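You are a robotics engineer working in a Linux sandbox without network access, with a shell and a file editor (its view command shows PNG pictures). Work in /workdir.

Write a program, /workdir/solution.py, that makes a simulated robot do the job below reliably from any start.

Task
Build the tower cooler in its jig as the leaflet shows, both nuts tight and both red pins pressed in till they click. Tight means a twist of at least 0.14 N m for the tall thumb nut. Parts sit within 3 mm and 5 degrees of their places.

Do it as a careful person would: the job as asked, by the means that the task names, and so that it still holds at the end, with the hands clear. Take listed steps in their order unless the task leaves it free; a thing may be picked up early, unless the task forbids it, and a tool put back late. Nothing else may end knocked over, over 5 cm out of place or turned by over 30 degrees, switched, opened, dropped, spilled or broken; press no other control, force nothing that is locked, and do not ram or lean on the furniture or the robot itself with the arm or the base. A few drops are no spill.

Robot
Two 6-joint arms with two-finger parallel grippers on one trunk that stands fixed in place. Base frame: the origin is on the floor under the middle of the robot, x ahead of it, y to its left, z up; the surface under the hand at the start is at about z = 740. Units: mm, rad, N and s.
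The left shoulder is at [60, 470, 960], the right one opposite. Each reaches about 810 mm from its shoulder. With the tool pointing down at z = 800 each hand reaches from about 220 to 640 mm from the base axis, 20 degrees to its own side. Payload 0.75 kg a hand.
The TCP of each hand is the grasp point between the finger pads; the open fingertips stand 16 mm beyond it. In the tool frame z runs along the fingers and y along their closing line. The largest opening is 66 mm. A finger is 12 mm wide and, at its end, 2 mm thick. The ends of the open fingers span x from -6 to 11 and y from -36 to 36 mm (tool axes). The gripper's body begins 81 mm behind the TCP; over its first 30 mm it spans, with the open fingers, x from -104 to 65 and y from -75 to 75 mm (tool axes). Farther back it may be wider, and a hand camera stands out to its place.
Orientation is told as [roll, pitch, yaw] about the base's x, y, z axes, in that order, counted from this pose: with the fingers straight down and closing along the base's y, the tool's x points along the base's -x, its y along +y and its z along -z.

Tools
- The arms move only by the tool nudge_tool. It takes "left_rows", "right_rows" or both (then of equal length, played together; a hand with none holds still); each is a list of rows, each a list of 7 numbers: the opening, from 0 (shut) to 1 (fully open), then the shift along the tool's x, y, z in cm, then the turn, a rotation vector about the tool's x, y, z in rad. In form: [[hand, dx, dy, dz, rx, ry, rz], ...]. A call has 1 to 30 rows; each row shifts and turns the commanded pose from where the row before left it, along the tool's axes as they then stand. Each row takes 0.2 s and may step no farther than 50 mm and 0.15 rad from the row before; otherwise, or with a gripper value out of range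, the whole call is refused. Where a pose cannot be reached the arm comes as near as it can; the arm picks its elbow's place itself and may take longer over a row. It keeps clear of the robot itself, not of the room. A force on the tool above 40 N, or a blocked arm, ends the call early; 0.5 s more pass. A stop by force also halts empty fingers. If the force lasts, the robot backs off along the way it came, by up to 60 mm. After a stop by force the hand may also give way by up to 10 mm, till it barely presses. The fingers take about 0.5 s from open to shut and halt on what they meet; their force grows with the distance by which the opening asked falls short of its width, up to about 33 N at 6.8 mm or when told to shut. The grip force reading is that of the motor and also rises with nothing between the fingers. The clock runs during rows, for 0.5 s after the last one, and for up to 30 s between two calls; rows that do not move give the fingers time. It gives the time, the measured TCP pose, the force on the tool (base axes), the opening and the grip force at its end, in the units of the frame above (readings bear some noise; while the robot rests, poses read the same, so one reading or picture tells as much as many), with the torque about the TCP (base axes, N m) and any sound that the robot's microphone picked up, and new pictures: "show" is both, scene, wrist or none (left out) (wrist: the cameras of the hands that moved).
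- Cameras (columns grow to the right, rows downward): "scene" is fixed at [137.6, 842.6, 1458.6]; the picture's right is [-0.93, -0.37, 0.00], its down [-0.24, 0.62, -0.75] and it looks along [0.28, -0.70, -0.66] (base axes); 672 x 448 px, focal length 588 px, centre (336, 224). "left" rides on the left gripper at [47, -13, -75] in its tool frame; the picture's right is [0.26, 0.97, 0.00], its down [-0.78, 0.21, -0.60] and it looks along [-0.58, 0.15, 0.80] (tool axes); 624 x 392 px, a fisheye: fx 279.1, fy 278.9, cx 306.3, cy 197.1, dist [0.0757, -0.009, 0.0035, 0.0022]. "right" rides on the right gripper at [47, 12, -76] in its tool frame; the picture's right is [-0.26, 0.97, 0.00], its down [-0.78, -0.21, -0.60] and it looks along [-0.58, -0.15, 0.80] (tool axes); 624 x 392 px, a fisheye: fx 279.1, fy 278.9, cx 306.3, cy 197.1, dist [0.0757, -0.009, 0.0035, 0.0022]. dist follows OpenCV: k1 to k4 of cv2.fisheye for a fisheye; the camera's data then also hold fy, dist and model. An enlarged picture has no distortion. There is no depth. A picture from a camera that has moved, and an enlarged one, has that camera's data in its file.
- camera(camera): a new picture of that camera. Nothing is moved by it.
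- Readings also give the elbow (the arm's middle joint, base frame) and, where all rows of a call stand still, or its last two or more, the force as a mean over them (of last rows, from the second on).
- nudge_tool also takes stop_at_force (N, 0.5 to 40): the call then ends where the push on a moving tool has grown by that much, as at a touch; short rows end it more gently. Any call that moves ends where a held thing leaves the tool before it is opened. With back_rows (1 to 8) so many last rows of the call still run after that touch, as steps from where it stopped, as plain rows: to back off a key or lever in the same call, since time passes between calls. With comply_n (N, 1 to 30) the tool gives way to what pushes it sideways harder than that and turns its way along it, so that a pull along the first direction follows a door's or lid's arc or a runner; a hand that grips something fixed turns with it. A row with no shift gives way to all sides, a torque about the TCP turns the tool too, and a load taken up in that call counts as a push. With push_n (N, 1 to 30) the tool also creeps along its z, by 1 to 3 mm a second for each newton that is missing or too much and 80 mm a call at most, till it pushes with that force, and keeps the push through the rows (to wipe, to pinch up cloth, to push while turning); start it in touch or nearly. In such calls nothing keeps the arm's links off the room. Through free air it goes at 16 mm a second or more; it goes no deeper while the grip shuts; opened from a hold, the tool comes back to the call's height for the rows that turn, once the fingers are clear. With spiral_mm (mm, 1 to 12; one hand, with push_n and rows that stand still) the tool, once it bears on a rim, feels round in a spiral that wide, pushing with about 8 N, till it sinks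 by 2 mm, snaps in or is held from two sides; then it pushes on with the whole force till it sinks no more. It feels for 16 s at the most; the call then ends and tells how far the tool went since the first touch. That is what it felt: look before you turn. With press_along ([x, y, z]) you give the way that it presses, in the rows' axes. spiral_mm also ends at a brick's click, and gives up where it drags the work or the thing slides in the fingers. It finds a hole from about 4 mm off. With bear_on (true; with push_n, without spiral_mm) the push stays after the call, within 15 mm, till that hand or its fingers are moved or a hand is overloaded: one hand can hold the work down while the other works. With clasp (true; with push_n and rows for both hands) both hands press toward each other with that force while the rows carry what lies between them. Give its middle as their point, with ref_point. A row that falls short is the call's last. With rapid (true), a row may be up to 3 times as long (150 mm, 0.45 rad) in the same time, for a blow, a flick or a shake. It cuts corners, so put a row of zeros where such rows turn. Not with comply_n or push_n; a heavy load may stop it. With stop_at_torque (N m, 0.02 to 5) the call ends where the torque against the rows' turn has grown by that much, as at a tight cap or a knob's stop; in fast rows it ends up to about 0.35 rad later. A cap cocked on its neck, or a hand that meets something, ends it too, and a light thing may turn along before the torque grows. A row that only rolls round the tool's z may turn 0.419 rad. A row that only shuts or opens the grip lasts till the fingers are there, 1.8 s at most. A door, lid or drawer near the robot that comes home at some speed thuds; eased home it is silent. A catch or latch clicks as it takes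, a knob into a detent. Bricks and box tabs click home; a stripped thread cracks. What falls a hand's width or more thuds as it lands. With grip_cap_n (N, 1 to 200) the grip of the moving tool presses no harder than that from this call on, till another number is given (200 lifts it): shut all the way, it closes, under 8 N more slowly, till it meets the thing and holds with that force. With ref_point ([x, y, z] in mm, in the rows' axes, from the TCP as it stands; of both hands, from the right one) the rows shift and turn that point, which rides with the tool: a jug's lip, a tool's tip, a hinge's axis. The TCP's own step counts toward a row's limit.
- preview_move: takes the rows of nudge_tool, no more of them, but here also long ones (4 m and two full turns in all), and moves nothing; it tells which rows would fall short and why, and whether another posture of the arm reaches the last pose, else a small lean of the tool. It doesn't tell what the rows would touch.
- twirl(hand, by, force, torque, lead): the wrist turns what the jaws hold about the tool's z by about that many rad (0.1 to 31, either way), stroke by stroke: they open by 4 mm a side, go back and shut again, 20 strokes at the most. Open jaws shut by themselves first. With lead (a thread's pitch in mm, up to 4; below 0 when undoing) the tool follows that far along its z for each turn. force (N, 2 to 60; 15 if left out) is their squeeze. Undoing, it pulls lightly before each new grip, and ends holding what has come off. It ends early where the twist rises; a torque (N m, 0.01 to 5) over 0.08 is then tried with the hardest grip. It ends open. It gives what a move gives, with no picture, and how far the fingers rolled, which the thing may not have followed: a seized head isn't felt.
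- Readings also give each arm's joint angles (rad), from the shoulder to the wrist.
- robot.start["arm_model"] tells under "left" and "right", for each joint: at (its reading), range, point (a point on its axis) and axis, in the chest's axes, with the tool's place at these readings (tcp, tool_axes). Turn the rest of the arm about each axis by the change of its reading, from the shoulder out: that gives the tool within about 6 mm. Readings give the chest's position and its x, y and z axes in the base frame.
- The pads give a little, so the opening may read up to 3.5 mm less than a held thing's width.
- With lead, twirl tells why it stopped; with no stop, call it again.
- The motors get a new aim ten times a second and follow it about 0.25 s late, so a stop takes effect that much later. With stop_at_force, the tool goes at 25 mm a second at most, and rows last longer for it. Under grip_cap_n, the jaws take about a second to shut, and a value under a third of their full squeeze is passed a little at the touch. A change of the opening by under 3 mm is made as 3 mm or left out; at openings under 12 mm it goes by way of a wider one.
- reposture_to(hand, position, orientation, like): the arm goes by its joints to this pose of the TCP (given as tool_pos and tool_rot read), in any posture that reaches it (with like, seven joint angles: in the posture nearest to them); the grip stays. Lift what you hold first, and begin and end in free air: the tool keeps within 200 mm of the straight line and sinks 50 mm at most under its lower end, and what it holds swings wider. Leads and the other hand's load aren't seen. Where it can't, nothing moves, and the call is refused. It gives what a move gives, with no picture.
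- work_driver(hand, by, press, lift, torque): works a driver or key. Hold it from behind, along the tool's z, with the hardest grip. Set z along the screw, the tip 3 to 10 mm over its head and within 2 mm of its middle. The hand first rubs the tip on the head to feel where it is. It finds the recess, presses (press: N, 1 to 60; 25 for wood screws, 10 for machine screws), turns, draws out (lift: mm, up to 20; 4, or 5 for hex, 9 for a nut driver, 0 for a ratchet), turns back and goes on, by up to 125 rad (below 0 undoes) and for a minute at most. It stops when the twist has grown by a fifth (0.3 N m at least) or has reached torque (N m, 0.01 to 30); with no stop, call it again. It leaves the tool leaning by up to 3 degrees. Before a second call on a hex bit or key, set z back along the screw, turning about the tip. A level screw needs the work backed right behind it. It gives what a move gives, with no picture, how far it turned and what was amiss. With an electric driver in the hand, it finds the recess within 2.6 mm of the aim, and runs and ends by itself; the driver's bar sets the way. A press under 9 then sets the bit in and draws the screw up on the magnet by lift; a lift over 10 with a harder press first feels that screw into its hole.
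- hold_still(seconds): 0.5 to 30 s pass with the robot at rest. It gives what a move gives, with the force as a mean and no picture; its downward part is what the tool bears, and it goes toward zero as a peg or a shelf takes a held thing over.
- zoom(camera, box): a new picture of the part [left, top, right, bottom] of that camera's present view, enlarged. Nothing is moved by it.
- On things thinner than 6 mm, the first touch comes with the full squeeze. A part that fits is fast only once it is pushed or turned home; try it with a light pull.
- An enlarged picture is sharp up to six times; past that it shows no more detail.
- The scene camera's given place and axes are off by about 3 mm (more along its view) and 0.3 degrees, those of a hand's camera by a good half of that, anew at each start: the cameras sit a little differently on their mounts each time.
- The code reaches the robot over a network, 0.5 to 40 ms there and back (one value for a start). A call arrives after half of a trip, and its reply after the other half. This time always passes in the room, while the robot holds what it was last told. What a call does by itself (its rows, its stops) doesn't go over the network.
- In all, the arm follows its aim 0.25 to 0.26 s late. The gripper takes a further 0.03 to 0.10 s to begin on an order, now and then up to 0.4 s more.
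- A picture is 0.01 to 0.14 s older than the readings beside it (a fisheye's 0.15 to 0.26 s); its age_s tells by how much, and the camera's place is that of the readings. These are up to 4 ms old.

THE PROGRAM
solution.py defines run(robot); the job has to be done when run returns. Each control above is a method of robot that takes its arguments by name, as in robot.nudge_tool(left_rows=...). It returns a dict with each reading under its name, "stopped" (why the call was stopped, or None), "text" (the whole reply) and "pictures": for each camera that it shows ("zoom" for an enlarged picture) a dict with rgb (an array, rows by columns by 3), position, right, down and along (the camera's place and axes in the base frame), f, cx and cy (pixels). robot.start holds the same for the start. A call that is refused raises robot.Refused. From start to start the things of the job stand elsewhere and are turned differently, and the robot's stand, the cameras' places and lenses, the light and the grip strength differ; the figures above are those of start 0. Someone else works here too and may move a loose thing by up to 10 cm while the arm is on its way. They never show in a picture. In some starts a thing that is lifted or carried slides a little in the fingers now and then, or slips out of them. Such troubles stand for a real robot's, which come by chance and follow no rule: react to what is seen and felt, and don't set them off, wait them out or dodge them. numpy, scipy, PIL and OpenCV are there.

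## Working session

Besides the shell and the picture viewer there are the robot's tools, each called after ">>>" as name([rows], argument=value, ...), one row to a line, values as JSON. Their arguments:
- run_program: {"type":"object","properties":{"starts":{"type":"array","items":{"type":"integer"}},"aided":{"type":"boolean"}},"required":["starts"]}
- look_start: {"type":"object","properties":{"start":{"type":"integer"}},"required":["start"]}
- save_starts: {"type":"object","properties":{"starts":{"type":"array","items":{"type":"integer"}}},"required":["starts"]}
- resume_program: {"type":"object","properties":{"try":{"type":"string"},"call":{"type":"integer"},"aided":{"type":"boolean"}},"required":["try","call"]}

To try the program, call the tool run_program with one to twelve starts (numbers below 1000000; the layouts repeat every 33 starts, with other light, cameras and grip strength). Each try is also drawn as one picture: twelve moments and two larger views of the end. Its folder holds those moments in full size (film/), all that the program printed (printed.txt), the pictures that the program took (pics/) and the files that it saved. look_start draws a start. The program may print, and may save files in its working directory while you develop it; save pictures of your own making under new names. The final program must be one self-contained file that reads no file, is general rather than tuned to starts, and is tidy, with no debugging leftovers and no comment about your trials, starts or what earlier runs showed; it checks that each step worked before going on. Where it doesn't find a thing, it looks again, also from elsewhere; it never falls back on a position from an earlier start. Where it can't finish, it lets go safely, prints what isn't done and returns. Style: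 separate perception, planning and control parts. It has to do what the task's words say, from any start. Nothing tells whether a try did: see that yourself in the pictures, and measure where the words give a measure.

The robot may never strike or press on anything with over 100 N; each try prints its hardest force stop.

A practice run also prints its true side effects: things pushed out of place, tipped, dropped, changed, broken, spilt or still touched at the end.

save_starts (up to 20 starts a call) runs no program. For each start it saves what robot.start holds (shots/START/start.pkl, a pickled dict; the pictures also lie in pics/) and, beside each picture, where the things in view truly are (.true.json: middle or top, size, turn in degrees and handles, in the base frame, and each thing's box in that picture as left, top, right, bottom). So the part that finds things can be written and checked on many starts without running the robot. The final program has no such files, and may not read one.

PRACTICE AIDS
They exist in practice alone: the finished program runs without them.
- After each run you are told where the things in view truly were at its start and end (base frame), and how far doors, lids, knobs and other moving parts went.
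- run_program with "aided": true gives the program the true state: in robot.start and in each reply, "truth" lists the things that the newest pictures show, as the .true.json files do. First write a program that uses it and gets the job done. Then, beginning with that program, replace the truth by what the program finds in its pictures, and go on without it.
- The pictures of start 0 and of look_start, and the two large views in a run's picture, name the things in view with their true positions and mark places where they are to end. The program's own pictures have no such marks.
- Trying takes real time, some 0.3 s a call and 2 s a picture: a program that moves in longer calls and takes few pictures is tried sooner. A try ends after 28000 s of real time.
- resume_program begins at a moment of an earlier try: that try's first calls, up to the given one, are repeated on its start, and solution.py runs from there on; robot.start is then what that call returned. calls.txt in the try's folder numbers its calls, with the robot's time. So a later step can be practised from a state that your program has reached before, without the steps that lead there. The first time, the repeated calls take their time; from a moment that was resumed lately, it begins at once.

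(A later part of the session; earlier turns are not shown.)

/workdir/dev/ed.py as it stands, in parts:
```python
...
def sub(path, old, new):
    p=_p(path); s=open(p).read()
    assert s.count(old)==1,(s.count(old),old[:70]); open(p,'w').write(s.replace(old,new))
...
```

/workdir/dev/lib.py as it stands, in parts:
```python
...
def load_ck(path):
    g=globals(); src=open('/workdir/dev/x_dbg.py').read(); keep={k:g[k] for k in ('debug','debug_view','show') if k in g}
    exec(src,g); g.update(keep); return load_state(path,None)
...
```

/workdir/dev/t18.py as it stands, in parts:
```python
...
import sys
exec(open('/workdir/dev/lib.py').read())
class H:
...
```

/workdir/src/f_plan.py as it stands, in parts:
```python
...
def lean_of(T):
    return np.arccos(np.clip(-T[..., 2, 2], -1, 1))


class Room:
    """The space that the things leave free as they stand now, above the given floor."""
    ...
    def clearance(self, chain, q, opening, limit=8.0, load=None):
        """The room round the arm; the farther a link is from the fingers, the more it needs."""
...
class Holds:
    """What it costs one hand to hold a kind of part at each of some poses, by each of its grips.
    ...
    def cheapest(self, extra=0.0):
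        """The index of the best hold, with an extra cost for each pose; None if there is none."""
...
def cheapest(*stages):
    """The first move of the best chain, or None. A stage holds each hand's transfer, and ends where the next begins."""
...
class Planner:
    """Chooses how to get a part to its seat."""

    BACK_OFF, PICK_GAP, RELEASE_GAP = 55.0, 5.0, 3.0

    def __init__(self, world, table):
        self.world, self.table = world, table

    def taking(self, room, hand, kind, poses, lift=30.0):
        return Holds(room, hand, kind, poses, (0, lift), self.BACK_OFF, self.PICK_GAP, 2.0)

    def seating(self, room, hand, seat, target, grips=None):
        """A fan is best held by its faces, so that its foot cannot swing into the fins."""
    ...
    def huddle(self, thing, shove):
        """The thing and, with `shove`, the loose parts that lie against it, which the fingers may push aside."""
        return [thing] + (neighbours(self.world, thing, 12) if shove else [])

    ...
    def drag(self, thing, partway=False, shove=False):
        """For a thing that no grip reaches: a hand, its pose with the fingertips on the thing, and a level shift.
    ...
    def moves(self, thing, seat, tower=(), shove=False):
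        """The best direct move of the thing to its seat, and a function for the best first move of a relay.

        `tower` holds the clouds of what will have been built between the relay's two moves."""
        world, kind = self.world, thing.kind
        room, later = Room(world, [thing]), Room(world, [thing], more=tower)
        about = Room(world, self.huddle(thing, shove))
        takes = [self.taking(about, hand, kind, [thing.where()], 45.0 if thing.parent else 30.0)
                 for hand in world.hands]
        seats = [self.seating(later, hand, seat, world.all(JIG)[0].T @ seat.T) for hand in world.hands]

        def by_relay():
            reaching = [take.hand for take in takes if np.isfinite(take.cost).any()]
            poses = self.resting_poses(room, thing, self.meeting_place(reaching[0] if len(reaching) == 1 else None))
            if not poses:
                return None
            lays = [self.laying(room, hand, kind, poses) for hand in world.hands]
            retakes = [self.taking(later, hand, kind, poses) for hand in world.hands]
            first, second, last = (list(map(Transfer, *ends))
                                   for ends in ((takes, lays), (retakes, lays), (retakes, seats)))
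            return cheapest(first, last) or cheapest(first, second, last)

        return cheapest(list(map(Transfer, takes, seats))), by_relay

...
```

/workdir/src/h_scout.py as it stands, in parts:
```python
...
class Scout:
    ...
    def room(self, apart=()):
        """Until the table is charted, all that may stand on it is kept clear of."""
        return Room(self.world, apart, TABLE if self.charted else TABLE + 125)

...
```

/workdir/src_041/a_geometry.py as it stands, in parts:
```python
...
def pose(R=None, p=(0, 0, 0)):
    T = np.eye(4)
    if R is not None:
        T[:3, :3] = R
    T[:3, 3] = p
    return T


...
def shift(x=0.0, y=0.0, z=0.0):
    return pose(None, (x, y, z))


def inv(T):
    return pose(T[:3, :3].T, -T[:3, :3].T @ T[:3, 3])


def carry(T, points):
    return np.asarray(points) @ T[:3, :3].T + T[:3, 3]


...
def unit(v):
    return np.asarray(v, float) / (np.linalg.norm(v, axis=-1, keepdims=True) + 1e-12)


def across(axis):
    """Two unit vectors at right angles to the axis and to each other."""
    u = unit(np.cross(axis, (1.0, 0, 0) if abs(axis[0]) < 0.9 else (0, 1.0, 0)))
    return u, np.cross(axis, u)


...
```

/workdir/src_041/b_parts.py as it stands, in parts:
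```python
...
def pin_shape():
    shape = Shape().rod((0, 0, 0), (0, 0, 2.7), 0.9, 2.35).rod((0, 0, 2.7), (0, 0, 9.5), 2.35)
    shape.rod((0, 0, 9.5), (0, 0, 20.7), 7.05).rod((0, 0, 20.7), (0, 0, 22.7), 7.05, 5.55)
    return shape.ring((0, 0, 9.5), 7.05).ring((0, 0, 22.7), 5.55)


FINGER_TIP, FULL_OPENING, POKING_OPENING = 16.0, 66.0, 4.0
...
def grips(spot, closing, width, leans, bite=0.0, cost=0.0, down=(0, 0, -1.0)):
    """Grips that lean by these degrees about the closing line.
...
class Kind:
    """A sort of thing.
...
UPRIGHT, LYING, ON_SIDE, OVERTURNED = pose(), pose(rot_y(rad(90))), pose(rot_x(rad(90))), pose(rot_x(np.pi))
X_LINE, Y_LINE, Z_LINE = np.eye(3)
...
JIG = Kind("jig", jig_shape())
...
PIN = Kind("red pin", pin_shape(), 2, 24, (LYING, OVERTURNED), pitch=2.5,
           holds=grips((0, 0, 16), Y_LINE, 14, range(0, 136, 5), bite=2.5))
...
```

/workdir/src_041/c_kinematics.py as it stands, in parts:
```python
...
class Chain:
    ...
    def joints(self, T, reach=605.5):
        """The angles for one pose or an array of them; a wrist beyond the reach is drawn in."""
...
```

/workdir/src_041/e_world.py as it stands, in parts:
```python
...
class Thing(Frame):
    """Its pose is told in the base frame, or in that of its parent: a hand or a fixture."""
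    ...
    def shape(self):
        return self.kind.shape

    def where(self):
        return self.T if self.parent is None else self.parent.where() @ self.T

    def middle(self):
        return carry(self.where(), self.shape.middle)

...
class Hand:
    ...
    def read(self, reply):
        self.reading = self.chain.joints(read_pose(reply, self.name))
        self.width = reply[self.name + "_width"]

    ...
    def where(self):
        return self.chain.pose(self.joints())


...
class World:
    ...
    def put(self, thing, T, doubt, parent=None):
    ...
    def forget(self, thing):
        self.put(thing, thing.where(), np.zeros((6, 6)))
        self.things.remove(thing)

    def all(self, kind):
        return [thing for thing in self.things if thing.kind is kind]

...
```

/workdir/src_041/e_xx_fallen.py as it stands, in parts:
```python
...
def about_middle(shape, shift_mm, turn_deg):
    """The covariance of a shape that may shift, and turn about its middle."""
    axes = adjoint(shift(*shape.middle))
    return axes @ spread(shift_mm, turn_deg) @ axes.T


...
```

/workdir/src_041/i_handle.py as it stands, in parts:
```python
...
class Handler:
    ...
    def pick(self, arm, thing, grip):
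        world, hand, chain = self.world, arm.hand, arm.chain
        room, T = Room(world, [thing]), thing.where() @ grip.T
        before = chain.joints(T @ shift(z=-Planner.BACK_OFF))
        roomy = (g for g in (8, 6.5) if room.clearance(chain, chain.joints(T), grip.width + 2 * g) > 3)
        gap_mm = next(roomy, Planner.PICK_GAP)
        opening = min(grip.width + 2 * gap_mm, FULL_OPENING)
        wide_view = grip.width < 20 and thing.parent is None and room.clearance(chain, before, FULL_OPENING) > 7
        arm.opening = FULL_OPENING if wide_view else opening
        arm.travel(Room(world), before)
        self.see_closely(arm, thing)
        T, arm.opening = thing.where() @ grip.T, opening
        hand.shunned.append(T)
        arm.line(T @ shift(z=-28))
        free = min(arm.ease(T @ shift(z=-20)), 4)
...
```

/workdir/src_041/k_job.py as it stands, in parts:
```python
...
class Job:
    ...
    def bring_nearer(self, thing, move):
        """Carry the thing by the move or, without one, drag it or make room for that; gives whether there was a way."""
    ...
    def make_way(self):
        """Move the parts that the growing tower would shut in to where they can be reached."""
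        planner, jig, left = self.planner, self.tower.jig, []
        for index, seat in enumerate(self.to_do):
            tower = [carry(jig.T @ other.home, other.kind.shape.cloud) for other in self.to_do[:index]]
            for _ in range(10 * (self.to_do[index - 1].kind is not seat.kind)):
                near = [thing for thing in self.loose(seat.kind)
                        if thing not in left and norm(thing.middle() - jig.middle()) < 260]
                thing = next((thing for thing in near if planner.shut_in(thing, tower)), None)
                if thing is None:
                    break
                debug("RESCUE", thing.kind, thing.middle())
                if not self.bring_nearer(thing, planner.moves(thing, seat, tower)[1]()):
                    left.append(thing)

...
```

View /workdir/v/m.png

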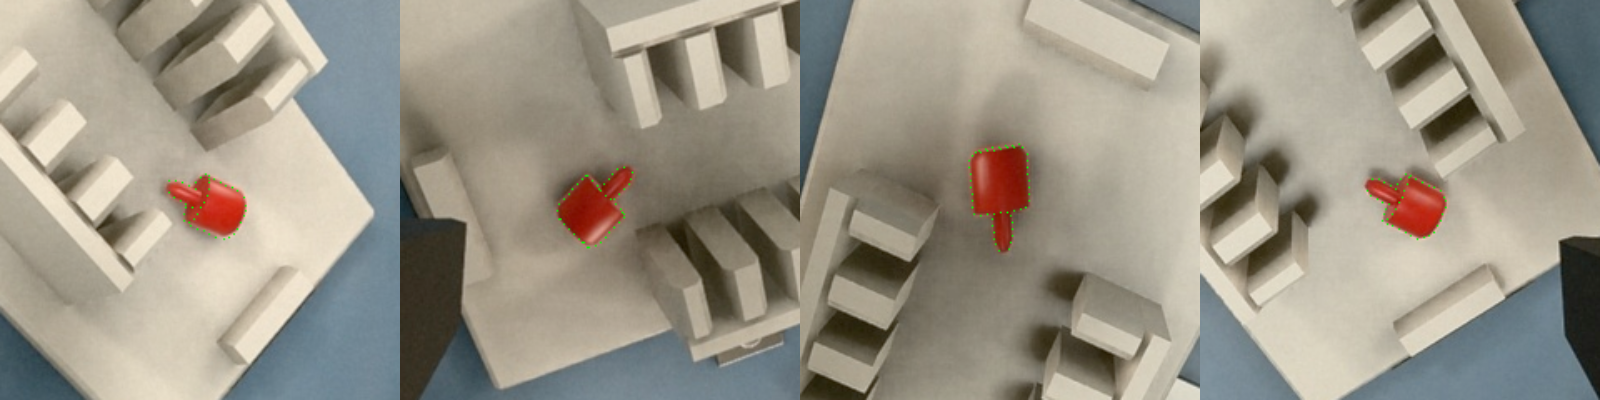

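```bash
cd /workdir; sed -n 1,106p src/b_parts.py | cut -c1-160; sed -n 141,267p src/b_parts.py | cut -c1-160
```

```text
# =====================================================================================
# The things of the job: their shapes, where they can be gripped and where they belong
# =====================================================================================

def twice(half):
    return Shape().add(half, pose()).add(half, pose(rot_z(np.pi)))


def comb(shape, slots, half_slot, half_length, y, z, bevel=(0.0, 0.0)):
    """Teeth along x, with slots between them whose mouths are bevelled."""
    sides = [-half_length, *(x + s * half_slot for x in slots for s in (-1, 1)), half_length]
    for a, b in zip(sides[::2], sides[1::2]):
        left = [(a + bevel[0], z[1]), (a, z[1] - bevel[1])] if a > -half_length and bevel[0] else [(a, z[1])]
        right = [(b, z[1] - bevel[1]), (b - bevel[0], z[1])] if b < half_length and bevel[0] else [(b, z[1])]
        shape.prism([(a, z[0]), (b, z[0]), *right, *left], 1, *y)
    return shape


PIPE_PLACES = (-16.0, 0.0, 16.0)
RACK_PLACES = (-37.0, 0.0, 37.0)
LEG, STUD, PEG, PIPE_LENGTH = 32.0, 56.0, 17.0, 109.0
PACK_HEIGHT, JIG_FLOOR, JIG_TOP = 8.65, 6.3, 46.7


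def jig_shape():
    half = Shape().prism([(66.2, JIG_FLOOR), (76.1, JIG_FLOOR), (76.1, 15.5), (69, 15.5), (66.2, 8)], 1, -16, 16)
    half.prism([(35.5, JIG_FLOOR), (42.1, JIG_FLOOR), (42.1, JIG_TOP), (37.1, JIG_TOP), (35.5, 42.3)], 0, -27, 27)
    comb(half, PIPE_PLACES, 3.25, 27, (20.5, 35.5), (JIG_FLOOR, JIG_TOP), (1.7, 2.9))
    return twice(half.box(11.6, (55, 76.7), (0, 2), open_below=True)).box(80, 55.1, (1.2, JIG_FLOOR - 0.1))


def rack_shape():
    half = comb(Shape().box(46.8, (35.6, 42), (4, 35.7)), RACK_PLACES, 4.0, 46.8, (20.5, 35.6), (4, 35.7))
    return twice(half.box(11.6, (45, 66.7), (0, 1.3), open_below=True)).box(49.8, 45, (0, 4))


def block_shape():
    half = Shape().box(11.6, (38.8, 60.5), (0, 1.3), open_below=True).ring((0, 21.4, 15.5), 3.0)
    return twice(half).box(12.5, 38.8, (0, 15.5))


def leaflet_shape():
    """The origin is the middle of the board's foot; it leans back along x."""
    board = Shape().box((0, 3), 215, (0, 380))
    return Shape().add(board, pose(rot_y(rad(28.5)))).box((0, 200), 215, (0, 3), drawn=False)


def base_shape():
    half = Shape().box((25.3, 66), 11.6, (0, 3.5)).rod((STUD, 0, 3.5), (STUD, 0, 30), 2.75).ring((STUD, 0, 31), 2.1)
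    for y in (20, -20):
        half.line((0, y, 0), (25.3, y, 0), (25.3, y, 9.2))
    block = twice(half).box(25.3, 20, (0, 9.2), drawn=False)
    return comb(block, PIPE_PLACES, 3.1, 25.3, (-20, 20), (9.2, 14.2), (1.0, 2.8))


def pipe_shape():
    bend = [(0, LEG - 11.2 * (1 - np.sin(a)), 14.2 - 11.2 * np.cos(a)) for a in np.linspace(0, np.pi / 2, 4)]
    half, path = Shape(), [(0, 0, 3), *bend, (0, LEG, 101.2)]
    for a, b in zip(path, path[1:]):
        half.rod(a, b, 2.85)
    return twice(half.rod(path[-1], (0, LEG, PIPE_LENGTH), 2.85, 0.8))


def bridge_shape():
    half = Shape().box((46, 66), 11.9, (0, 10.6)).ring((STUD, 0, 15.5), 3.55)
    return twice(half).box(66, 14.8, (10.6, 15.5)).box(20.9, 14, (15.5, 35.7))


def nut_shape():
    shape = Shape().rod((0, 0, 0), (0, 0, 20), 7).rod((0, 0, 20.5), (0, 0, 32.6), 11)
    for z, radius in ((0, 7), (0, 3.2), (20.5, 11), (32.6, 11), (33, 3.2)):
        shape.ring((0, 0, z), radius)
    return shape


def plate_shape(height, hole):
    shape = Shape().box(25, 45, (0, height))
    for x, y in itertools.product(PIPE_PLACES, (-LEG, LEG)):
        shape.ring((x, y, height), hole)
    return shape


def pegs_shape():
    """What the cover has and a pack has not."""
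    half = Shape().ring((PEG, 0, 8), 2.85)
    for y in (-15, 15):
        half.rod((PEG, y, 8), (PEG, y, 13), 2.45).rod((PEG, y, 13), (PEG, y, 16), 2.45, 1.0)
    return twice(half)


def fan_shape():
    """The lip points along -x."""
    shape = Shape().box(7.4, 30, (0, 60.3)).box((-25.9, 7.4), 22.3, (60.6, 63.7)).box((0.5, 7.4), 14, (63.7, 81.5))
    for y in (-15.1, 0, 15.1):
        shape.ring((-16.5, y, 63.7), 2.9)
    return shape.ring((-7.4, 0, 30), 28.2, (1, 0, 0), 32).ring((7.4, 0, 30), 28.2, (1, 0, 0), 32)


def pin_shape():
    shape = Shape().rod((0, 0, 0), (0, 0, 2.7), 0.9, 2.35).rod((0, 0, 2.7), (0, 0, 9.5), 2.35)
    shape.rod((0, 0, 9.5), (0, 0, 20.7), 7.05).rod((0, 0, 20.7), (0, 0, 22.7), 7.05, 5.55)
    return shape.ring((0, 0, 9.5), 7.05).ring((0, 0, 22.7), 5.55)



def grips(spot, closing, width, leans, bite=0.0, cost=0.0, down=(0, 0, -1.0)):
    """Grips that lean by these degrees about the closing line.

    The fingertips end `bite` beyond the spot; without one, their lower corners are level with it."""
    found, closing, down = [], np.array(closing, float), np.array(down, float)
    for lean in rad(np.array(leans, float)):
        z = rot_vec(closing * lean) @ down
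        tip = spot + (bite * z if bite else -5.5 * abs(np.sin(lean)) * down)
        for y in (closing, -closing):
            found.append(Grip(pose(np.c_[np.cross(y, z), y, z], tip - FINGER_TIP * z), width, cost))
    return found


class Kind:
    """A sort of thing.

    `turns` counts the turns about z that leave the shape as it was; `rests` are its poses on a table,
    the usual one first."""

    def __init__(self, name, shape, count=1, turns=2, rests=(pose(),), holds=(), pitch=3.5):
        self.name, self.shape, self.count = name, shape.done(pitch), count
        self.rests = [shift(z=-carry(rest, self.shape.corners)[:, 2].min()) @ rest for rest in rests]
        self.twins = np.array([pose(rot_z(2 * np.pi * k / turns)) for k in range(turns)])
        self.round = turns > 2
        self.foot = self.shape.cloud[self.shape.cloud[:, 2] < 12][::3]
        self.grips = [Grip(grip.T, grip.width, grip.cost + self.blindness(grip)) for grip in holds]

    def blindness(self, grip):
        """How badly the hand's camera sees the held part: its foot hidden by the fingers, or a round one end on."""
        hidden = [np.any([finger.hides(carry(inv(U), eye), carry(inv(grip.T @ U), self.foot), 1.0)
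                          for finger, U in fingers_at(grip.width)], axis=0) for eye in CAMERA_PLACES]
        aside = np.arccos(abs(unit(carry(grip.T, CAMERA_PLACES[0]) - self.shape.middle)[2]))
        return 8 * np.mean(hidden) ** 2 + 12 * self.round * np.exp(-(aside / rad(32)) ** 2)

    def nearest_rest(self, W):
        """The way to rest on a table that is nearest to the pose W."""
        return max((rest @ twin for rest in self.rests for twin in self.twins), key=lambda rest: rest[2, :3] @ W[2, :3])

    def __repr__(self):
        return self.name


UPRIGHT, LYING, ON_SIDE, OVERTURNED = pose(), pose(rot_y(rad(90))), pose(rot_x(rad(90))), pose(rot_x(np.pi))
X_LINE, Y_LINE, Z_LINE = np.eye(3)
LEANS = (0, -7, 7, -14, 14, -21, 21, -28, 28, -35, 35, -42, 42)
SIDE_LEANS = np.array([50, 62, 76, 90, 105, 120])
PLATE_GRIPS = [g for y in (0, -12, 12) for g in grips((0, y, 1.2), X_LINE, 50, LEANS, cost=abs(y) / 8)]
PLATE_GRIPS += [g for y, z in ((0, 4.2), (-14, 4.2), (14, 4.2), (-26, 2), (26, 2))
                for g in grips((0, y, z), X_LINE, 50, LEANS, cost=5 + abs(y) / 8)]

NUT_HEAD, FAN_HOLE, PEGS = 22.0, shift(-16.5, 0, 60.6), pegs_shape().done(3.5)

JIG = Kind("jig", jig_shape())
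RACK = Kind("pipe rack", rack_shape())
BLOCK = Kind("pin block", block_shape())
LEAFLET = Kind("leaflet", leaflet_shape(), turns=1, pitch=12)
BASE = Kind("base", base_shape(), rests=(UPRIGHT, ON_SIDE), holds=[
    *(g for y in (0, -6, 6, -11, 11) for g in grips((0, y, 5.5), X_LINE, 50.6, LEANS, cost=abs(y) / 8)),
    *grips((0, 0, 2), Y_LINE, 40, LEANS, cost=1),
    *(g for side in (1, -1) for g in grips((0, -14 * side, 11), X_LINE, 50.6, side * SIDE_LEANS, 2, 3))])
PIPE = Kind("heat pipe", pipe_shape(), 3, rests=(LYING,), holds=(
    grips((0, LEG, 86), Y_LINE, 6, (*LEANS, -49, 49), bite=6)
    + [g for z in (85, 70) for g in grips((0, LEG, z), Y_LINE, 6, (-60, -52, -45, 45, 52, 60), 0.3, 4.0)]
    + [g for z in (35, 80) for side in (1, -1) for g in grips((0, LEG, z), Y_LINE, 6, side * SIDE_LEANS[1:], 1.2, 4.0)]
    + [g for side in (1, -1) for g in grips((0, 0, 3), Z_LINE, 6, LEANS[::2], 1.2, 4.0, side * X_LINE)]))
BRIDGE = Kind("bridge", bridge_shape(), rests=(UPRIGHT, ON_SIDE, OVERTURNED), holds=[
    *(g for z in (22, 27) for g in grips((0, 0, z), X_LINE, 42, LEANS, cost=(z - 22) / 8)),
    *(g for side in (1, -1) for g in grips((0, 0, 28.5), X_LINE, 42, side * SIDE_LEANS[:4], 4, 2)),
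    *grips((0, 0, 22), Y_LINE, 28, LEANS, cost=1), *grips((STUD, 0, 4), X_LINE, 20, range(120, 241, 15), 2, 5)])
NUT = Kind("thumb nut", nut_shape(), 2, 24, (LYING, UPRIGHT, OVERTURNED, pose(rot_y(rad(79)))), holds=(
    grips((0, 0, 26.5), Y_LINE, NUT_HEAD, range(0, 136, 5), bite=5)
    + grips((0, 0, 30), Y_LINE, NUT_HEAD, range(10, 35, 3), 3.5, 1.0)
    + grips((0, 0, 16.5), Z_LINE, 33, [0], 4, 1.0, X_LINE) + grips((0, 0, 9), Y_LINE, 14, (75, 90, 105), 4, 3.0)))
COPPER_PACK = Kind("copper pack", plate_shape(8.4, 3.35), 2, holds=PLATE_GRIPS)
ALUMINIUM_PACK = Kind("aluminium pack", plate_shape(8.4, 3.35), 5, holds=PLATE_GRIPS)
COVER = Kind("cover", plate_shape(8.0, 3.55).add(pegs_shape(), pose()), holds=PLATE_GRIPS)
FAN = Kind("fan", fan_shape(), 2, 1, (UPRIGHT, LYING, pose(rot_y(rad(-73))), ON_SIDE, inv(ON_SIDE)), (
    grips((4, 0, 66.5), X_LINE, 7, LEANS) + grips((4, 0, 68.5), Y_LINE, 28, LEANS, cost=1)
    + grips((4, 0, 73), Y_LINE, 28, (-60, -50, 50, 60), 0.3, 3) + grips((4, 0, 75), Y_LINE, 28, (73, 85), 3, 3)
    + [g for side in (1, -1) for g in grips((4, -6 * side, 74), X_LINE, 7, side * SIDE_LEANS[:2], 3, 3)]
    + [g for side in (1, -1) for g in grips((0, -24 * side, 30), X_LINE, 15, side * SIDE_LEANS[2:], 4, 3)]
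    + grips((-18, 0, 62.1), Z_LINE, 3.2, LEANS[:9], 3, 4, X_LINE)
    + grips((0, 0, 30), Y_LINE, 60, (*-SIDE_LEANS, *SIDE_LEANS[:3]), 3, 6)))
PIN = Kind("red pin", pin_shape(), 2, 24, (LYING, OVERTURNED), pitch=2.5,
           holds=grips((0, 0, 16), Y_LINE, 14, range(0, 136, 5), bite=2.5))
FIXTURES = (JIG, RACK, BLOCK, LEAFLET)
PACKS = (COPPER_PACK, ALUMINIUM_PACK)
PLATES = (*PACKS, COVER)
PARTS = (BASE, PIPE, BRIDGE, NUT, *PLATES, FAN, PIN)


class Seat:
    """Where a part is brought to in the jig (T), and where it ends (home).

    It first meets its `guide` `entry` above T, and may be let go `short` above T, to slide down. A nut
    or pin then has `travel` to go. A fan comes from `aside`, with its foot tilted away from the fins."""

    def __init__(self, kind, guide, x, z, entry, short=0.0, travel=0.0, yaw=0.0, aside=0.0):
        self.kind, self.guide, self.entry = kind, guide, entry
        self.short, self.travel, self.aside = short, travel, aside
        self.home = pose(rot_z(yaw), (x, 0, z))
        self.T = shift(z=travel) @ self.home
        if kind is FAN:
            self.T = self.home @ FAN_HOLE @ pose(rot_y(rad(-1.3))) @ inv(FAN_HOLE)
        self.mouth = (self.T @ FAN_HOLE if kind is FAN else self.T)[:3, 3] + entry * UP

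    def covers(self, other):
        """Whether this part locks the other one, which till then only stands or hangs in its place."""
        same_side = self.home[0, 3] * other.home[0, 3] > 0
        return self.kind is BRIDGE and other.kind is PIPE or self.kind is PIN and other.kind is FAN and same_side


def leaflet_steps():
    """The seats in the leaflet's order."""
    base, pipes, bridge, packs = 7.4, 16.6, 12.0, 47.5
    tips, cover = pipes + PIPE_LENGTH, packs + 7 * PACK_HEIGHT
    plates = [COPPER_PACK] * 2 + [ALUMINIUM_PACK] * 5 + [COVER]
    return [Seat(BASE, None, 0, base, JIG_TOP - base, 6),
            *(Seat(PIPE, None, x, pipes, JIG_TOP - pipes, 6) for x in PIPE_PLACES[::-1]),
            Seat(BRIDGE, BASE, 0, bridge, 26.5, 14),
            *(Seat(NUT, BASE, x, bridge + 15, 5.5, travel=6.3) for x in (-STUD, STUD)),
            *(Seat(kind, PIPE, 0, z, tips - z, min(20, cover - z))
              for kind, z in zip(plates, packs + PACK_HEIGHT * np.arange(8))),
            *(Seat(FAN, COVER, side * (PEG - FAN_HOLE[0, 3]), cover + 8 - FAN_HOLE[2, 3], 8, yaw=yaw, aside=side * 5)
              for side, yaw in ((1, 0), (-1, np.pi))),
            *(Seat(PIN, COVER, side * PEG, cover + 1.6, 6.5, travel=3) for side in (1, -1))]
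```

```bash
cd /workdir; sed -n 107,118p src/b_parts.py; cat > /tmp/d12.py <<'E'
exec(open('/workdir/dev/lib.py').read())
job=load_ck('/workdir/runs/041_start20/ck_00.pkl'); w=job.world; jig=w.all(JIG)[0]
seat=[s for s in job.to_do if s.kind is PIN][0]
tower=[carry(jig.T@o.home,o.kind.shape.cloud) for o in job.to_do[:job.to_do.index(seat)]]
for z in (753.4,752,750.7):
    ax=unit(np.array([-.88,-.47,0])); R=np.c_[(*across(ax),ax)]; W=pose(R,(381.5,-102.7,z))@shift(*-PIN.shape.middle)
    th=w.put(Thing(PIN,W),W,about_middle(PIN.shape,2,2)); room=Room(w,[th])
    print('z',z,'in jig',carry(inv(jig.T),th.middle()))
    for h in w.hands:
        H=job.planner.taking(room,h,PIN,[W]); out=[]
        for g in range(len(H.grips)):
            best=(-9,)
            for t in range(H.cost.shape[2]):
                if np.isfinite(H.cost[0,g,t]):
                    q=h.chain.joints(H.tools[0,g,t]); best=max(best,(round(min(room.clearance(h.chain,q,o,5) for o in (24,12)),1),))
            if best[0]>-1.5: out.append('%d:%.1f'%(g//2*5,best[0]))
        print(' ',h.name,' '.join(out), H.cheapest())
    m=job.planner.moves(th,seat,tower)[1](); print('  move',m and (m.hand.name,m.cost))
    if not m:
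        t=time.time(); p=job.planner.drag(th) or job.planner.drag(th,True); print('  drag',p and (p[0].name,p[2],np.degrees(lean_of(p[1]))),time.time()-t)
    w.forget(th)
E
python3 /tmp/d12.py; grep -n "def match_lying" -A22 src/*.py | cut -d- -f2- | cut -c1-150; grep -n "def reconsider" -A22 src/e_x_find.py
```

```text
FINGER_TIP, FULL_OPENING, POKING_OPENING = 16.0, 66.0, 4.0
CAMERA_PLACES = ((47.0, 12.5, -75.5), (47.0, -12.5, -75.5))


def finger_shape():
    """The finger on the tool's +y side, shut: solids between cross sections (z, x limits, y limits)."""
    sections = [(FINGER_TIP, (-5.3, 5.3), (0, 2)), (-30, (-20, 17.5), (3.3, 22.3)), (-45, (-25, 28), (4.5, 24.7)),
                (-58, (-26, 25), (5.5, 25.3)), (-58.1, (-20, 20), (6, 25.3)), (-72, (-20, 20), (6.5, 25.3))]
    corners = [[(x, y, z) for x in xs for y in ys] for z, xs, ys in sections]
    return Shape().hull(corners[0] + corners[1]).hull(sum(corners[1:4], [])).hull(corners[4] + corners[5])


z 753.4 in jig [-34.38  -6.8   13.35]
  left 70:-1.4 70:-1.4 75:-1.2 75:-1.2 80:-1.1 80:-1.1 85:-1.0 85:-1.0 90:-0.9 90:-0.9 95:-0.8 95:-0.8 100:-0.8 100:-0.8 None
  right 45:-0.8 50:0.5 50:0.9 55:0.7 55:0.7 60:0.1 60:0.4 65:-0.0 65:-0.1 70:-0.2 70:-0.1 75:-1.2 75:-0.8 80:-1.1 80:-1.1 85:-1.0 85:-1.0 90:-0.9 90:-0.9 95:-0.8 95:-0.8 100:-0.8 100:-0.8 None
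  move None
  drag ('left', array([-5.18, 19.32,  0.  ]), np.float64(36.0)) 8.23939561843872
z 752 in jig [-34.38  -6.8   11.95]
  left 65:-1.1 70:-1.1 70:-1.1 75:-1.2 75:-1.2 80:-1.2 80:-1.2 85:-1.2 85:-1.2 90:-1.2 90:-1.2 95:-1.3 95:-1.3 100:-1.4 100:-1.4 None
  right 45:-0.5 50:0.7 50:0.7 55:0.9 55:1.0 60:-0.1 60:0.6 65:-1.1 65:-0.6 70:-0.9 70:-0.9 75:-1.2 75:-0.9 80:-1.2 80:-1.2 85:-1.2 85:-1.2 90:-1.2 90:-1.2 95:-1.3 95:-1.3 100:-1.4 100:-1.4 None
  move None
  drag ('left', array([-5.18, 19.32,  0.  ]), np.float64(32.0)) 16.719204902648926
z 750.7 in jig [-34.38  -6.8   10.65]
  left  None
  right 45:-0.8 50:-0.1 50:-0.1 55:0.1 55:0.0 60:-0.0 60:0.0 65:-0.8 65:-0.8 70:-0.8 70:-0.8 75:-0.8 None
  move None
  drag ('left', array([-12.94, -48.3 ,   0.  ]), np.float64(44.0)) 31.387074947357178
src/e_y_tower.py:110:def match_lying(world, view, thing):
111-    """Fit a part on the table, which may have been nudged, and may lie tipped or on the edge of something."""
112-    world.loosen(thing, on_table(thing.T, 2.5, 6 if thing.kind.round else 2.5, 0))
113-    tilts = [turn_about(thing.shape.middle, 10 * rot_z(side)[:, 0] @ thing.T[:3, :3])
114-             for side in rad(np.arange(0, 360, 45))]
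115-    on_end = thing.kind.round and abs(thing.T[2, 2]) > 0.99
116-    return world.match_widely(view, thing, about_middle(thing.shape, 2, 7), tilts, 0.0 if on_end else 0.55)
238:    def reconsider(self, thing, known):
239-        """From afar, small parts look much the same either way round. If this view shows
240-        the thing lying otherwise than in the known fit, enter that; gives whether it does."""
241-        W, fit = self.afresh(thing, True)
242-        debug("second opinion", round(known.score, 2), fit and (round(fit.score, 2), np.degrees(np.arccos(min(fit.T[:3, 2] @ known.T[:3, 2], 1))).round(), round(norm(fit.T[:3, 3] - known.T[:3, 3]))))
243-        if fit is None or fit.score < known.score + 0.03 or fit.T[:3, 2] @ known.T[:3, 2] > np.cos(rad(25)):
244-            return False
245-        self.world.accept(self.view, self.world.put(thing, W, on_table(W, 50, 30)), fit)
246-        return True
247-
248-
249-PIPE_IN_SLOT = spread((0.7, 0.4, 0.2), (0.4, 1.2, 1.0))
250-
251-
252-def add_missing(world, finders, kinds, fallen=False):
253-    """Add the missing things of these kinds: clear matches at once, then the best of the doubtful ones.
254-
255-    Every plate is first taken for an aluminium pack."""
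256-    def wanted():
257-        groups = [PLATES if kind in PLATES else (kind,) for kind in kinds if kind not in (COPPER_PACK, COVER)]
258-        return [group[len(group) // 2] for group in groups
259-                if sum(kind.count - len(world.all(kind)) for kind in group) > 0]
260-
```

```bash
cd /workdir; cat > /tmp/e.py <<'E'
from ed import *
sub('b_parts.py','''PIN = Kind("red pin", pin_shape(), 2, 24, (LYING, OVERTURNED), pitch=2.5,
           holds=grips((0, 0, 16), Y_LINE, 14, range(0, 136, 5), bite=2.5))
''','''PIN = Kind("red pin", pin_shape(), 2, 24, (LYING, OVERTURNED), pitch=2.5, holds=(
    grips((0, 0, 16), Y_LINE, 14, range(0, 136, 5), bite=2.5) + grips((0, 0, 11.7), Z_LINE, 22, [0], 3, 8.0, X_LINE)))
''')
E
cd dev; PYTHONPATH=. python3 /tmp/e.py; cd ..; sed -i 's/    if not m:/    if 0:/; s/m and (m.hand.name,m.cost)/m and (m.hand.name,m.cost,m.grip.width,np.degrees(lean_of(W@m.grip.T)),m.target[:3,3])/; s/if best\[0\]>-1.5/if best[0]>0/' /tmp/d12.py; python3 /tmp/d12.py; grep -n "def afresh" -A16 src/e_x_find.py; grep -n "def see_load" -A22 src/e_y_tower.py;  grep -n "def play_in_grip" -A8 src/*.py | cut -c1-150
```

```text
z 753.4 in jig [-34.38  -6.8   13.35]
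  left  None
  right 50:0.5 50:0.9 55:0.7 55:0.7 60:0.1 60:0.4 140:1.3 140:2.6 None
  move None
z 752 in jig [-34.38  -6.8   11.95]
  left  None
  right 50:0.7 50:0.7 55:0.9 55:1.0 60:0.6 140:0.9 140:2.5 None
  move None
z 750.7 in jig [-34.38  -6.8   10.65]
  left  None
  right 55:0.1 140:0.5 140:1.4 None
  move None
222:    def afresh(self, thing, fallen=False):
223-        """The first match of the thing's kind as if the thing were not known: its pose on the table and the fit."""
224-        self.world.things.remove(thing)
225-        match = next(self.search(lambda: [thing.kind], fallen), None)
226-        self.world.things.append(thing)
227-        return match[2:] if match else (None, None)
228-
229-    def rejoin(self, thing):
230-        """Find a known thing that a badly known camera shows far from where it is expected."""
231-        world, view, fit = self.world, self.view, self.afresh(thing)[1]
232-        if fit:
233-            expected = world.expect(view, thing)[0]
234-            start = min((fit.T @ twin for twin in thing.kind.twins), key=lambda T: norm(gap(expected, T)[3:]))
235-            world.accept(view, thing, world.match(view, thing, start=start, most=6))
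236-        return fit is not None
237-
238-    def reconsider(self, thing, known):
98:def see_load(world, view, thing):
99-    """Fit the held part, which may have slid, swung or rolled in the fingers."""
100-    world.loosen(thing, play_in_grip(thing, (0.7, 0.1, 0.7), (0.4, 1.5, 0.4)))
101-    before = thing.T  # dev
102-    changes = [inv(thing.T) @ turn_about((0, 0, FINGER_TIP - 5), (0, swing, roll)) @ thing.T
103-               for swing in range(-24, 25, 6) for roll in ((0, -6, 6) if thing.kind is PIPE else (0,))]
104-    fit = world.match_widely(view, thing, play_in_grip(thing, (3, 0.3, 3), (1.5, 9, 4)), changes, 0.7)
105-    if fit.score > 0.3:
106-        world.accept(view, thing, fit)
107-    debug("load fit", round(fit.score, 2), fit.samples, show(gap(inv(before), inv(thing.T))))
108-
109-
110-def match_lying(world, view, thing):
111-    """Fit a part on the table, which may have been nudged, and may lie tipped or on the edge of something."""
112-    world.loosen(thing, on_table(thing.T, 2.5, 6 if thing.kind.round else 2.5, 0))
113-    tilts = [turn_about(thing.shape.middle, 10 * rot_z(side)[:, 0] @ thing.T[:3, :3])
114-             for side in rad(np.arange(0, 360, 45))]
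115-    on_end = thing.kind.round and abs(thing.T[2, 2]) > 0.99
116-    return world.match_widely(view, thing, about_middle(thing.shape, 2, 7), tilts, 0.0 if on_end else 0.55)
src/e_y_tower.py:92:def play_in_grip(thing, shift_mm, turn_deg):
src/e_y_tower.py-93-    """The covariance of a held part from its play about the pads, told in the tool's axes."""
src/e_y_tower.py-94-    axes = adjoint(inv(thing.T) @ shift(z=FINGER_TIP - 5))
src/e_y_tower.py-95-    return axes @ spread(np.array(shift_mm), np.array(turn_deg)) @ axes.T
src/e_y_tower.py-96-
src/e_y_tower.py-97-
src/e_y_tower.py-98-def see_load(world, view, thing):
src/e_y_tower.py-99-    """Fit the held part, which may have slid, swung or rolled in the fingers."""
src/e_y_tower.py-100-    world.loosen(thing, play_in_grip(thing, (0.7, 0.1, 0.7), (0.4, 1.5, 0.4)))
```

```bash
cd /workdir; cat > /tmp/d13.py <<'E'
exec(open('/workdir/dev/lib.py').read())
job=load_ck('/workdir/runs/041_start20/ck_00.pkl'); w=job.world; jig=w.all(JIG)[0]
ax=unit(np.array([-.88,-.47,0])); R=np.c_[(*across(ax),ax)]; W=pose(R,(381.5,-102.7,753))@shift(*-PIN.shape.middle)
th=w.put(Thing(PIN,W),W,about_middle(PIN.shape,2,2)); room=Room(w,[th]); h=w.hands[1]
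H=job.planner.taking(room,h,PIN,[W]); rows=[]
for g in range(len(H.grips)):
    for t in range(H.cost.shape[2]):
        if np.isfinite(H.cost[0,g,t]):
            tool=H.tools[0,g,t]; wd=H.grips[g].width
            c=[room.clearance(h.chain,h.chain.joints(T),o,5) for T in (tool,shift(z=30)@tool,tool@shift(z=-14),tool@shift(z=-28),tool@shift(z=-55)) for o in (wd+10,wd+6,wd-2)]
            rows.append((min(c[1::3]+c[2::3]),g,t,np.degrees(lean_of(tool)),np.array(c)))
rows.sort(key=lambda r:-r[0])
for r in rows[:8]+[r for r in rows if r[1]>=56][:4]: print('%.1f g%d t%d lean %.0f'%r[:4],r[4].round(1))
E
python3 /tmp/d13.py
```

```text
1.8 g23 t0 lean 35 [0.7 1.8 1.9 0.3 2.1 5.  5.  5.  5.  5.  5.  5.  5.  5.  5. ]
1.6 g22 t0 lean 35 [0.6 1.6 1.8 0.3 2.1 5.  4.9 4.9 4.9 5.  5.  5.  5.  5.  5. ]
1.4 g21 t0 lean 40 [0.9 1.5 1.5 0.5 2.4 5.  5.  5.  5.  5.  5.  5.  1.4 1.4 1.4]
1.4 g25 t0 lean 30 [0.3 1.4 1.7 0.1 1.9 5.  5.  5.  5.  5.  5.  5.  5.  5.  5. ]
1.1 g56 t12 lean 0 [-0.7  1.1  1.2  5.   5.   5.   4.9  5.   5.   5.   5.   5.   5.   5.   5. ]
1.1 g57 t12 lean 0 [-0.5  1.1  3.   5.   5.   5.   4.9  5.   5.   5.   5.   5.   5.   5.   5. ]
0.8 g24 t0 lean 30 [0.2 0.8 1.7 0.1 1.9 5.  5.  5.  5.  5.  5.  5.  5.  5.  5. ]
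0.6 g20 t0 lean 40 [0.6 0.6 0.6 0.5 2.4 5.  1.5 1.5 1.5 1.5 1.5 1.5 5.  5.  5. ]
1.1 g56 t12 lean 0 [-0.7  1.1  1.2  5.   5.   5.   4.9  5.   5.   5.   5.   5.   5.   5.   5. ]
1.1 g57 t12 lean 0 [-0.5  1.1  3.   5.   5.   5.   4.9  5.   5.   5.   5.   5.   5.   5.   5. ]
-1.8 g56 t11 lean 15 [-0.4 -0.4 -1.8  5.   5.   5.   3.1  1.1  0.7  4.3  4.3  3.7  5.   5.   5. ]
-2.6 g57 t11 lean 15 [-1.2 -2.6 -2.6  5.   5.   5.   1.6  1.1 -0.7  3.6  3.6  3.3  5.   5.   5. ]
```

```bash
cd /workdir; cp src_041/b_parts.py src/b_parts.py; cat > /tmp/e.py <<'E'
from ed import *
sub('f_plan.py','''    BACK_OFF, PICK_GAP, RELEASE_GAP = 55.0, 5.0, 3.0
''','''    BACK_OFF, PICK_GAP, TIGHT_GAP, RELEASE_GAP = 55.0, 5.0, 3.0, 3.0
''')
sub('f_plan.py','''    def taking(self, room, hand, kind, poses, lift=30.0):
        return Holds(room, hand, kind, poses, (0, lift), self.BACK_OFF, self.PICK_GAP, 2.0)
''','''    def taking(self, room, hand, kind, poses, lift=30.0, tight=False):
        return Holds(room, hand, kind, poses, (0, lift), self.BACK_OFF, self.TIGHT_GAP if tight else self.PICK_GAP, 2.0)
''')
sub('f_plan.py','''        `tower` holds the clouds of what will have been built between the relay's two moves."""
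''','''        `tower` holds the clouds of what will have been built between the relay's two moves. With `shove`,
        the fingers make do with a tight gap, and may push loose parts aside."""
''')
sub('f_plan.py','''[thing.where()], 45.0 if thing.parent else 30.0)
''','''[thing.where()], 45.0 if thing.parent else 30.0, shove)
''')
sub('i_handle.py','''        gap_mm = next(roomy, Planner.PICK_GAP)
''','''        fixed = Room(world, self.planner.huddle(thing, True))
        tight = fixed.clearance(chain, chain.joints(T), min(grip.width + 2 * Planner.PICK_GAP, FULL_OPENING)) < 0.7
        gap_mm = next(roomy, Planner.TIGHT_GAP if tight else Planner.PICK_GAP)
''')
sub('k_job.py','''                if not self.bring_nearer(thing, planner.moves(thing, seat, tower)[1]()):
''','''                move = planner.moves(thing, seat, tower)[1]() or planner.moves(thing, seat, tower, True)[1]()
                if not self.bring_nearer(thing, move):
''')
E
cd dev; PYTHONPATH=. python3 /tmp/e.py; cd ..; sed -i 's/m=job.planner.moves(th,seat,tower)\[1\]()/m=job.planner.moves(th,seat,tower,True)[1]()/' /tmp/d12.py /tmp/d11.py; python3 /tmp/d12.py | grep -v "left\b.*None$\|right .*None$"; python3 /tmp/d11.py | tail -8; sed -n 1,205p src/g_arm.py | cut -c1-170
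```

```text
z 753.4 in jig [-34.38  -6.8   13.35]
  move ('right', 10.674889068271336, 14, np.float64(35.000000000521055), array([245.66,  55.49, 747.05]))
z 752 in jig [-34.38  -6.8   11.95]
  move ('right', 11.411118662288729, 14, np.float64(30.000000000631967), array([245.66,  55.49, 747.05]))
z 750.7 in jig [-34.38  -6.8   10.65]
  move None
(0, 1) 1.16 [ 381.21 -102.87  752.47] [-0.91 -0.42  0.04]
  shut True ('right', array([245.66,  55.49, 747.05]), np.float64(27.859273853085696), 10.345143570381222)
(1, 2) 1.29 [ 381.84 -103.8   750.87] [-0.88 -0.46  0.11]
  shut True None
(3, 4) 1.33 [ 382.3  -102.3   750.98] [-0.87 -0.49 -0.02]
  shut True None
(4, 5) 1.38 [ 380.47 -101.76  750.69] [-0.88 -0.47  0.  ]
  shut True None


# =====================================================================================
# Control: moving one arm and taking its pictures
# =====================================================================================

class Arm:
    """Drives one hand by rows.

    A soft joint trails its command by an amount that hangs on the way it last moved, its
    `heading`. That amount is added to every command; `trim` learns what the model lacks."""

    STIFFNESS = np.array([100.0, 550, 450, 25, 70, 25])
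    LEARNING = np.array([0.55, 0.35, 0.45, 0.5, 0.45, 0.5])

    def __init__(self, robot, world, hand):
        self.robot, self.world, self.hand, self.chain, self.name = robot, world, hand, hand.chain, hand.name
        self.opening, self.reply = FULL_OPENING, robot.start
        self.goal = self.turning_point = self.command = hand.reading
        self.heading, self.trim = np.ones(6), np.zeros((2, 6))
        self.parked, self.gripped, self.clicks = False, None, 0

    def take(self, reply):
        self.reply = reply
        self.clicks += any(sound in str(reply.get("heard")) for sound in ("snap", "click"))
        for hand in self.world.hands:
            hand.read(reply)
        self.world.moved(self.hand, self.hand.reading)
        return reply

    def holds(self):
        """Whether the shut fingers still stand as far apart as when they gripped."""
        return self.opening == 0 and self.gripped is not None and self.hand.width > max(self.gripped - 2.5, 1.5)

    def band(self, reading):
        """How far the command has to lead each joint to move it back, and to move it ahead."""
        _, T, axes, points = self.chain.links(reading)
        weight = 1.6 + (points[2] - points[1] + T[:3, 3] - points[3]) @ np.cross(axes[1], UP) / 208
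        return self.trim + rad([[-0.12, -weight, -0.6, -0.1, -0.2, -0.15],
                                [0.12, -0.12 * weight, -0.1, 0.1, 0.12, 0.15]])

    def trailing(self, reading):
        back, ahead = self.band(reading)
        return np.where(self.heading > 0, ahead, back)

    def command_for(self, reading):
        """The command that brings the joints on from the last goal to these readings."""
        travel = (reading - self.turning_point) * self.heading
        self.heading = np.where(travel < -rad(0.06), -self.heading, self.heading)
        self.turning_point = np.where((travel > 0) | (travel < -rad(0.06)), reading, self.turning_point)
        self.trim *= np.exp(-np.abs(reading - self.goal) * (3, 0.7, 1.5, 3, 3, 3))
        self.goal = reading
        return reading + self.trailing(reading)

    def reposture(self, reading):
        """Go by the joints to these readings; that also makes the commanded pose known again."""
        command = self.command_for(reading)
        T = self.chain.pose(command)
        turn = Rotation.from_matrix(T[:3, :3] @ POINTING_DOWN).as_euler("xyz")
        self.take(self.robot.reposture_to(hand=self.name, position=T[:3, 3].tolist(), orientation=turn.tolist(),
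                                          like=np.insert(command, 2, 0).tolist()))
        self.command = command

    def rows_to(self, commands):
        """Rows through the commands, split where a step would be too long."""
        rows, aim = [], self.chain.pose(self.command)
        for self.command in commands:
            start, end = aim, self.chain.pose(self.command)
            change = gap(start, end)
            longest = 0.148 if np.abs(change[:5]).max() > 1e-9 else 0.4
            parts = int(max(norm(change[:3]) / 49, norm(change[3:]) / longest)) + 1
            for part in range(1, parts + 1):
                row, aim = gap(aim, start @ step(change * part / parts)), start @ step(change * part / parts)
                rows.append([self.opening / FULL_OPENING, *(row[:3] / 10).tolist(), *row[3:].tolist()])
        return rows

    def play(self, rows, **options):
        """Play the rows. A stop that the options do not ask for, a pose out of reach or a lost load is a mishap."""
        load = self.hand.load if self.holds() else None
        for first in range(0, len(rows), 30):
            reply = self.take(self.robot.nudge_tool(**{self.name + "_rows": rows[first:first + 30]}, **options))
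            debug_arm(self)
            stop = reply["stopped"] or ("out of reach" if "out of reach" in reply["text"] else "")
            if stop:
                self.trim[:] = 0
                self.reposture(self.hand.reading)
            if load and (not self.holds() or "left the tool" in stop):
                self.gripped = None
                raise Mishap(f"the {load.kind} slipped out of the {self.name} hand")
            if stop and not ("stop_at_torque" in options and ("torque" in stop or "left the tool" in stop)):
                raise Mishap(f"the {self.name} arm was stopped: {stop}")
        return reply

    def send(self, commands):
        return self.play(self.rows_to(commands))

    def follow(self, path, speed=200.0, rest=0):
        """Move along true joint angles at this speed (mm/s), more slowly near both ends."""
        self.parked = False
        path = np.array([self.goal] + [q - self.hand.error() for q in path])
        tools = [self.chain.pose(q) for q in path]
        steps = [gap(A, B) for A, B in zip(tools, tools[1:])]
        run = np.r_[0, np.cumsum([max(norm(s[:3]), 300 * norm(s[3:])) + 1e-6 for s in steps])]
        pace = np.minimum(0.2 * speed, 14 + 0.6 * np.minimum(run, run[-1] - run))
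        time = np.r_[0, np.cumsum(np.diff(run) * 2 / (pace[1:] + pace[:-1]))]
        marks = np.linspace(0, time[-1], int(time[-1] + 0.8) + 1 + (time[-1] < 0.2))[1:]
        commands = [self.command_for(np.array([np.interp(mark, time, joint) for joint in path.T])) for mark in marks]
        return self.send(commands + commands[-1:] * rest)

    def planned(self):
        """The true joint angles that the arm was last sent to."""
        return self.goal + self.hand.error()

    def line(self, T, speed=100.0, rest=0):
        return self.follow(straight(self.chain, self.chain.pose(self.planned()), T), speed, rest)

    def travel(self, room, q, rest=1):
        opening = self.hand.width if self.hand.load else max(self.opening, self.hand.width)
        return self.follow(route(room, self.hand, self.planned(), q, opening), 200.0, rest)

    def force(self):
        return np.array(self.reply[self.name + "_force"])

    def ease(self, T, learn=True):
        """One short step to T, making up for part of what the last one fell short by; gives the upward force."""
        if learn:
            self.trim[(self.heading > 0).astype(int), np.arange(6)] += self.LEARNING * (self.goal - self.hand.reading)
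        self.send([self.command_for(self.chain.joints(T) - self.hand.error())])
        debug("  eased", self.hand.where()[:3, 3] - T[:3, 3], self.force()[2])
        return self.force()[2]

    def give(self, T, force):
        """How far the joints give way when the tool at T pushes with this force (base axes)."""
        return self.chain.slopes(self.chain.joints(T))[:3].T @ (force @ T[:3, :3]) / 1000 / self.STIFFNESS

    def press(self, poses, forces):
        """Go through poses that the tool is about at, and push with these forces."""
        commands = []
        for T, force in zip(poses, forces):
            self.goal = self.turning_point = self.chain.joints(T) - self.hand.error()
            commands.append(self.goal + self.trailing(self.goal) + self.give(T, force))
        return self.send(commands)

    def wipe(self, start, pull, push):
        """Keep pushing down with this force while the tool is shifted against friction."""
        tools = [shift(*(pull * part)) @ start for part in np.linspace(0, 1, int(norm(pull) / 7) + 3)]
        force = push * (0.1 * unit(pull) - UP)
        self.goal = self.turning_point = self.chain.joints(start) - self.hand.error()
        self.send([self.command_for(self.chain.joints(T) - self.hand.error()) + self.give(T, force) for T in tools])

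    def set_opening(self, opening, rows=1):
        self.opening, self.gripped = float(np.clip(opening, 0, FULL_OPENING)), None
        self.send([self.command] * rows)
        self.gripped = self.hand.width

    def poise(self, T):
        """Tell each joint the middle of its friction at T, where rolling and gripping do not make it creep."""
        self.goal = self.turning_point = self.chain.joints(T) - self.hand.error()
        self.trim[:] = 0
        self.poised, self.drift = self.goal + self.band(self.goal).mean(0), np.zeros(6)

    def centre(self, T):
        """While poised, let the joints with little friction make up for part of the miss; gives that miss."""
        now, light = self.hand.where(), [0, 2, 3, 4]
        miss = carry(inv(now), carry(T, (0, 0, FINGER_TIP))) - (0, 0, FINGER_TIP)
        slopes = (adjoint(shift(z=-FINGER_TIP)) @ self.chain.slopes(self.hand.joints()))[:3, light]
        self.drift[light] = np.clip(self.drift[light] + 0.4 * np.linalg.pinv(slopes) @ miss, -rad(2), rad(2))
        debug("  centre", miss, np.degrees(self.drift), np.degrees(self.hand.reading - self.command))
        return norm(miss)

    def roll(self, opening, angle, **options):
        """While poised, set the opening and roll to this angle; gives the reply."""
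        aim = self.poised + self.drift + (0, 0, 0, 0, 0, self.chain.side * angle)
        start = np.r_[aim[:5], self.command[5]]
        rows = self.rows_to([start]) if opening <= self.opening and (start != self.command).any() else []
        if opening != self.opening:
            self.opening = opening
            rows += self.rows_to([self.command])
        self.goal = self.turning_point = np.r_[self.goal[:5], aim[5]]
        parts = int(abs(aim[5] - start[5]) / 0.22) + 1 if options else 1
        return self.play(rows + self.rows_to(np.linspace(start, aim, parts + 1)[1:]), **options)

    def twist(self):
        """The torque against a clockwise roll."""
        return -float(np.array(self.reply[self.name + "_torque"]) @ read_pose(self.reply, self.name)[:3, 2])

    def look(self, point, radius):
        """An enlarged picture of what lies within the radius of the point."""
        hand, lens = self.hand, self.hand.lens
        seen = carry(inv(hand.where() @ hand.mount.T), point)
        depth = max(seen[2], 0.4 * norm(seen))
        half = float(np.clip(radius * norm(seen) / depth ** 2, 0.17, 0.9))
        rays = np.clip(seen[:2] / depth, half - 2, 2 - half) + half * np.array([[-1, 0], [1, 0], [0, -0.3], [0, 0.3]])
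        K = np.array([[lens["f"], 0, lens["cx"]], [0, lens["fy"], lens["cy"]], [0, 0, 1.0]])
        uv = cv2.fisheye.distortPoints(rays[None], K, np.array(lens["dist"], float))[0]
        height, width = lens["rgb"].shape[:2]
        top = float(np.clip(uv[2, 1], 0, height - 12))
        box = [max(uv[0, 0], 0.0), top, min(uv[1, 0], width), np.clip(uv[3, 1], top + 12, height)]
        picture = self.robot.zoom(camera=self.name, box=[float(v) for v in box])["pictures"]["zoom"]
        view = View(picture, None)
        view.hand, view.reading = hand, self.chain.joints(camera_pose(picture) @ inv(hand.given_mount))
        view.screens = [(shape, inv(hand.mount.T) @ T, 2.0) for shape, T in fingers_at(hand.width)]
        hand.reading = view.reading
        self.world.aim_view(view)
        return view
```

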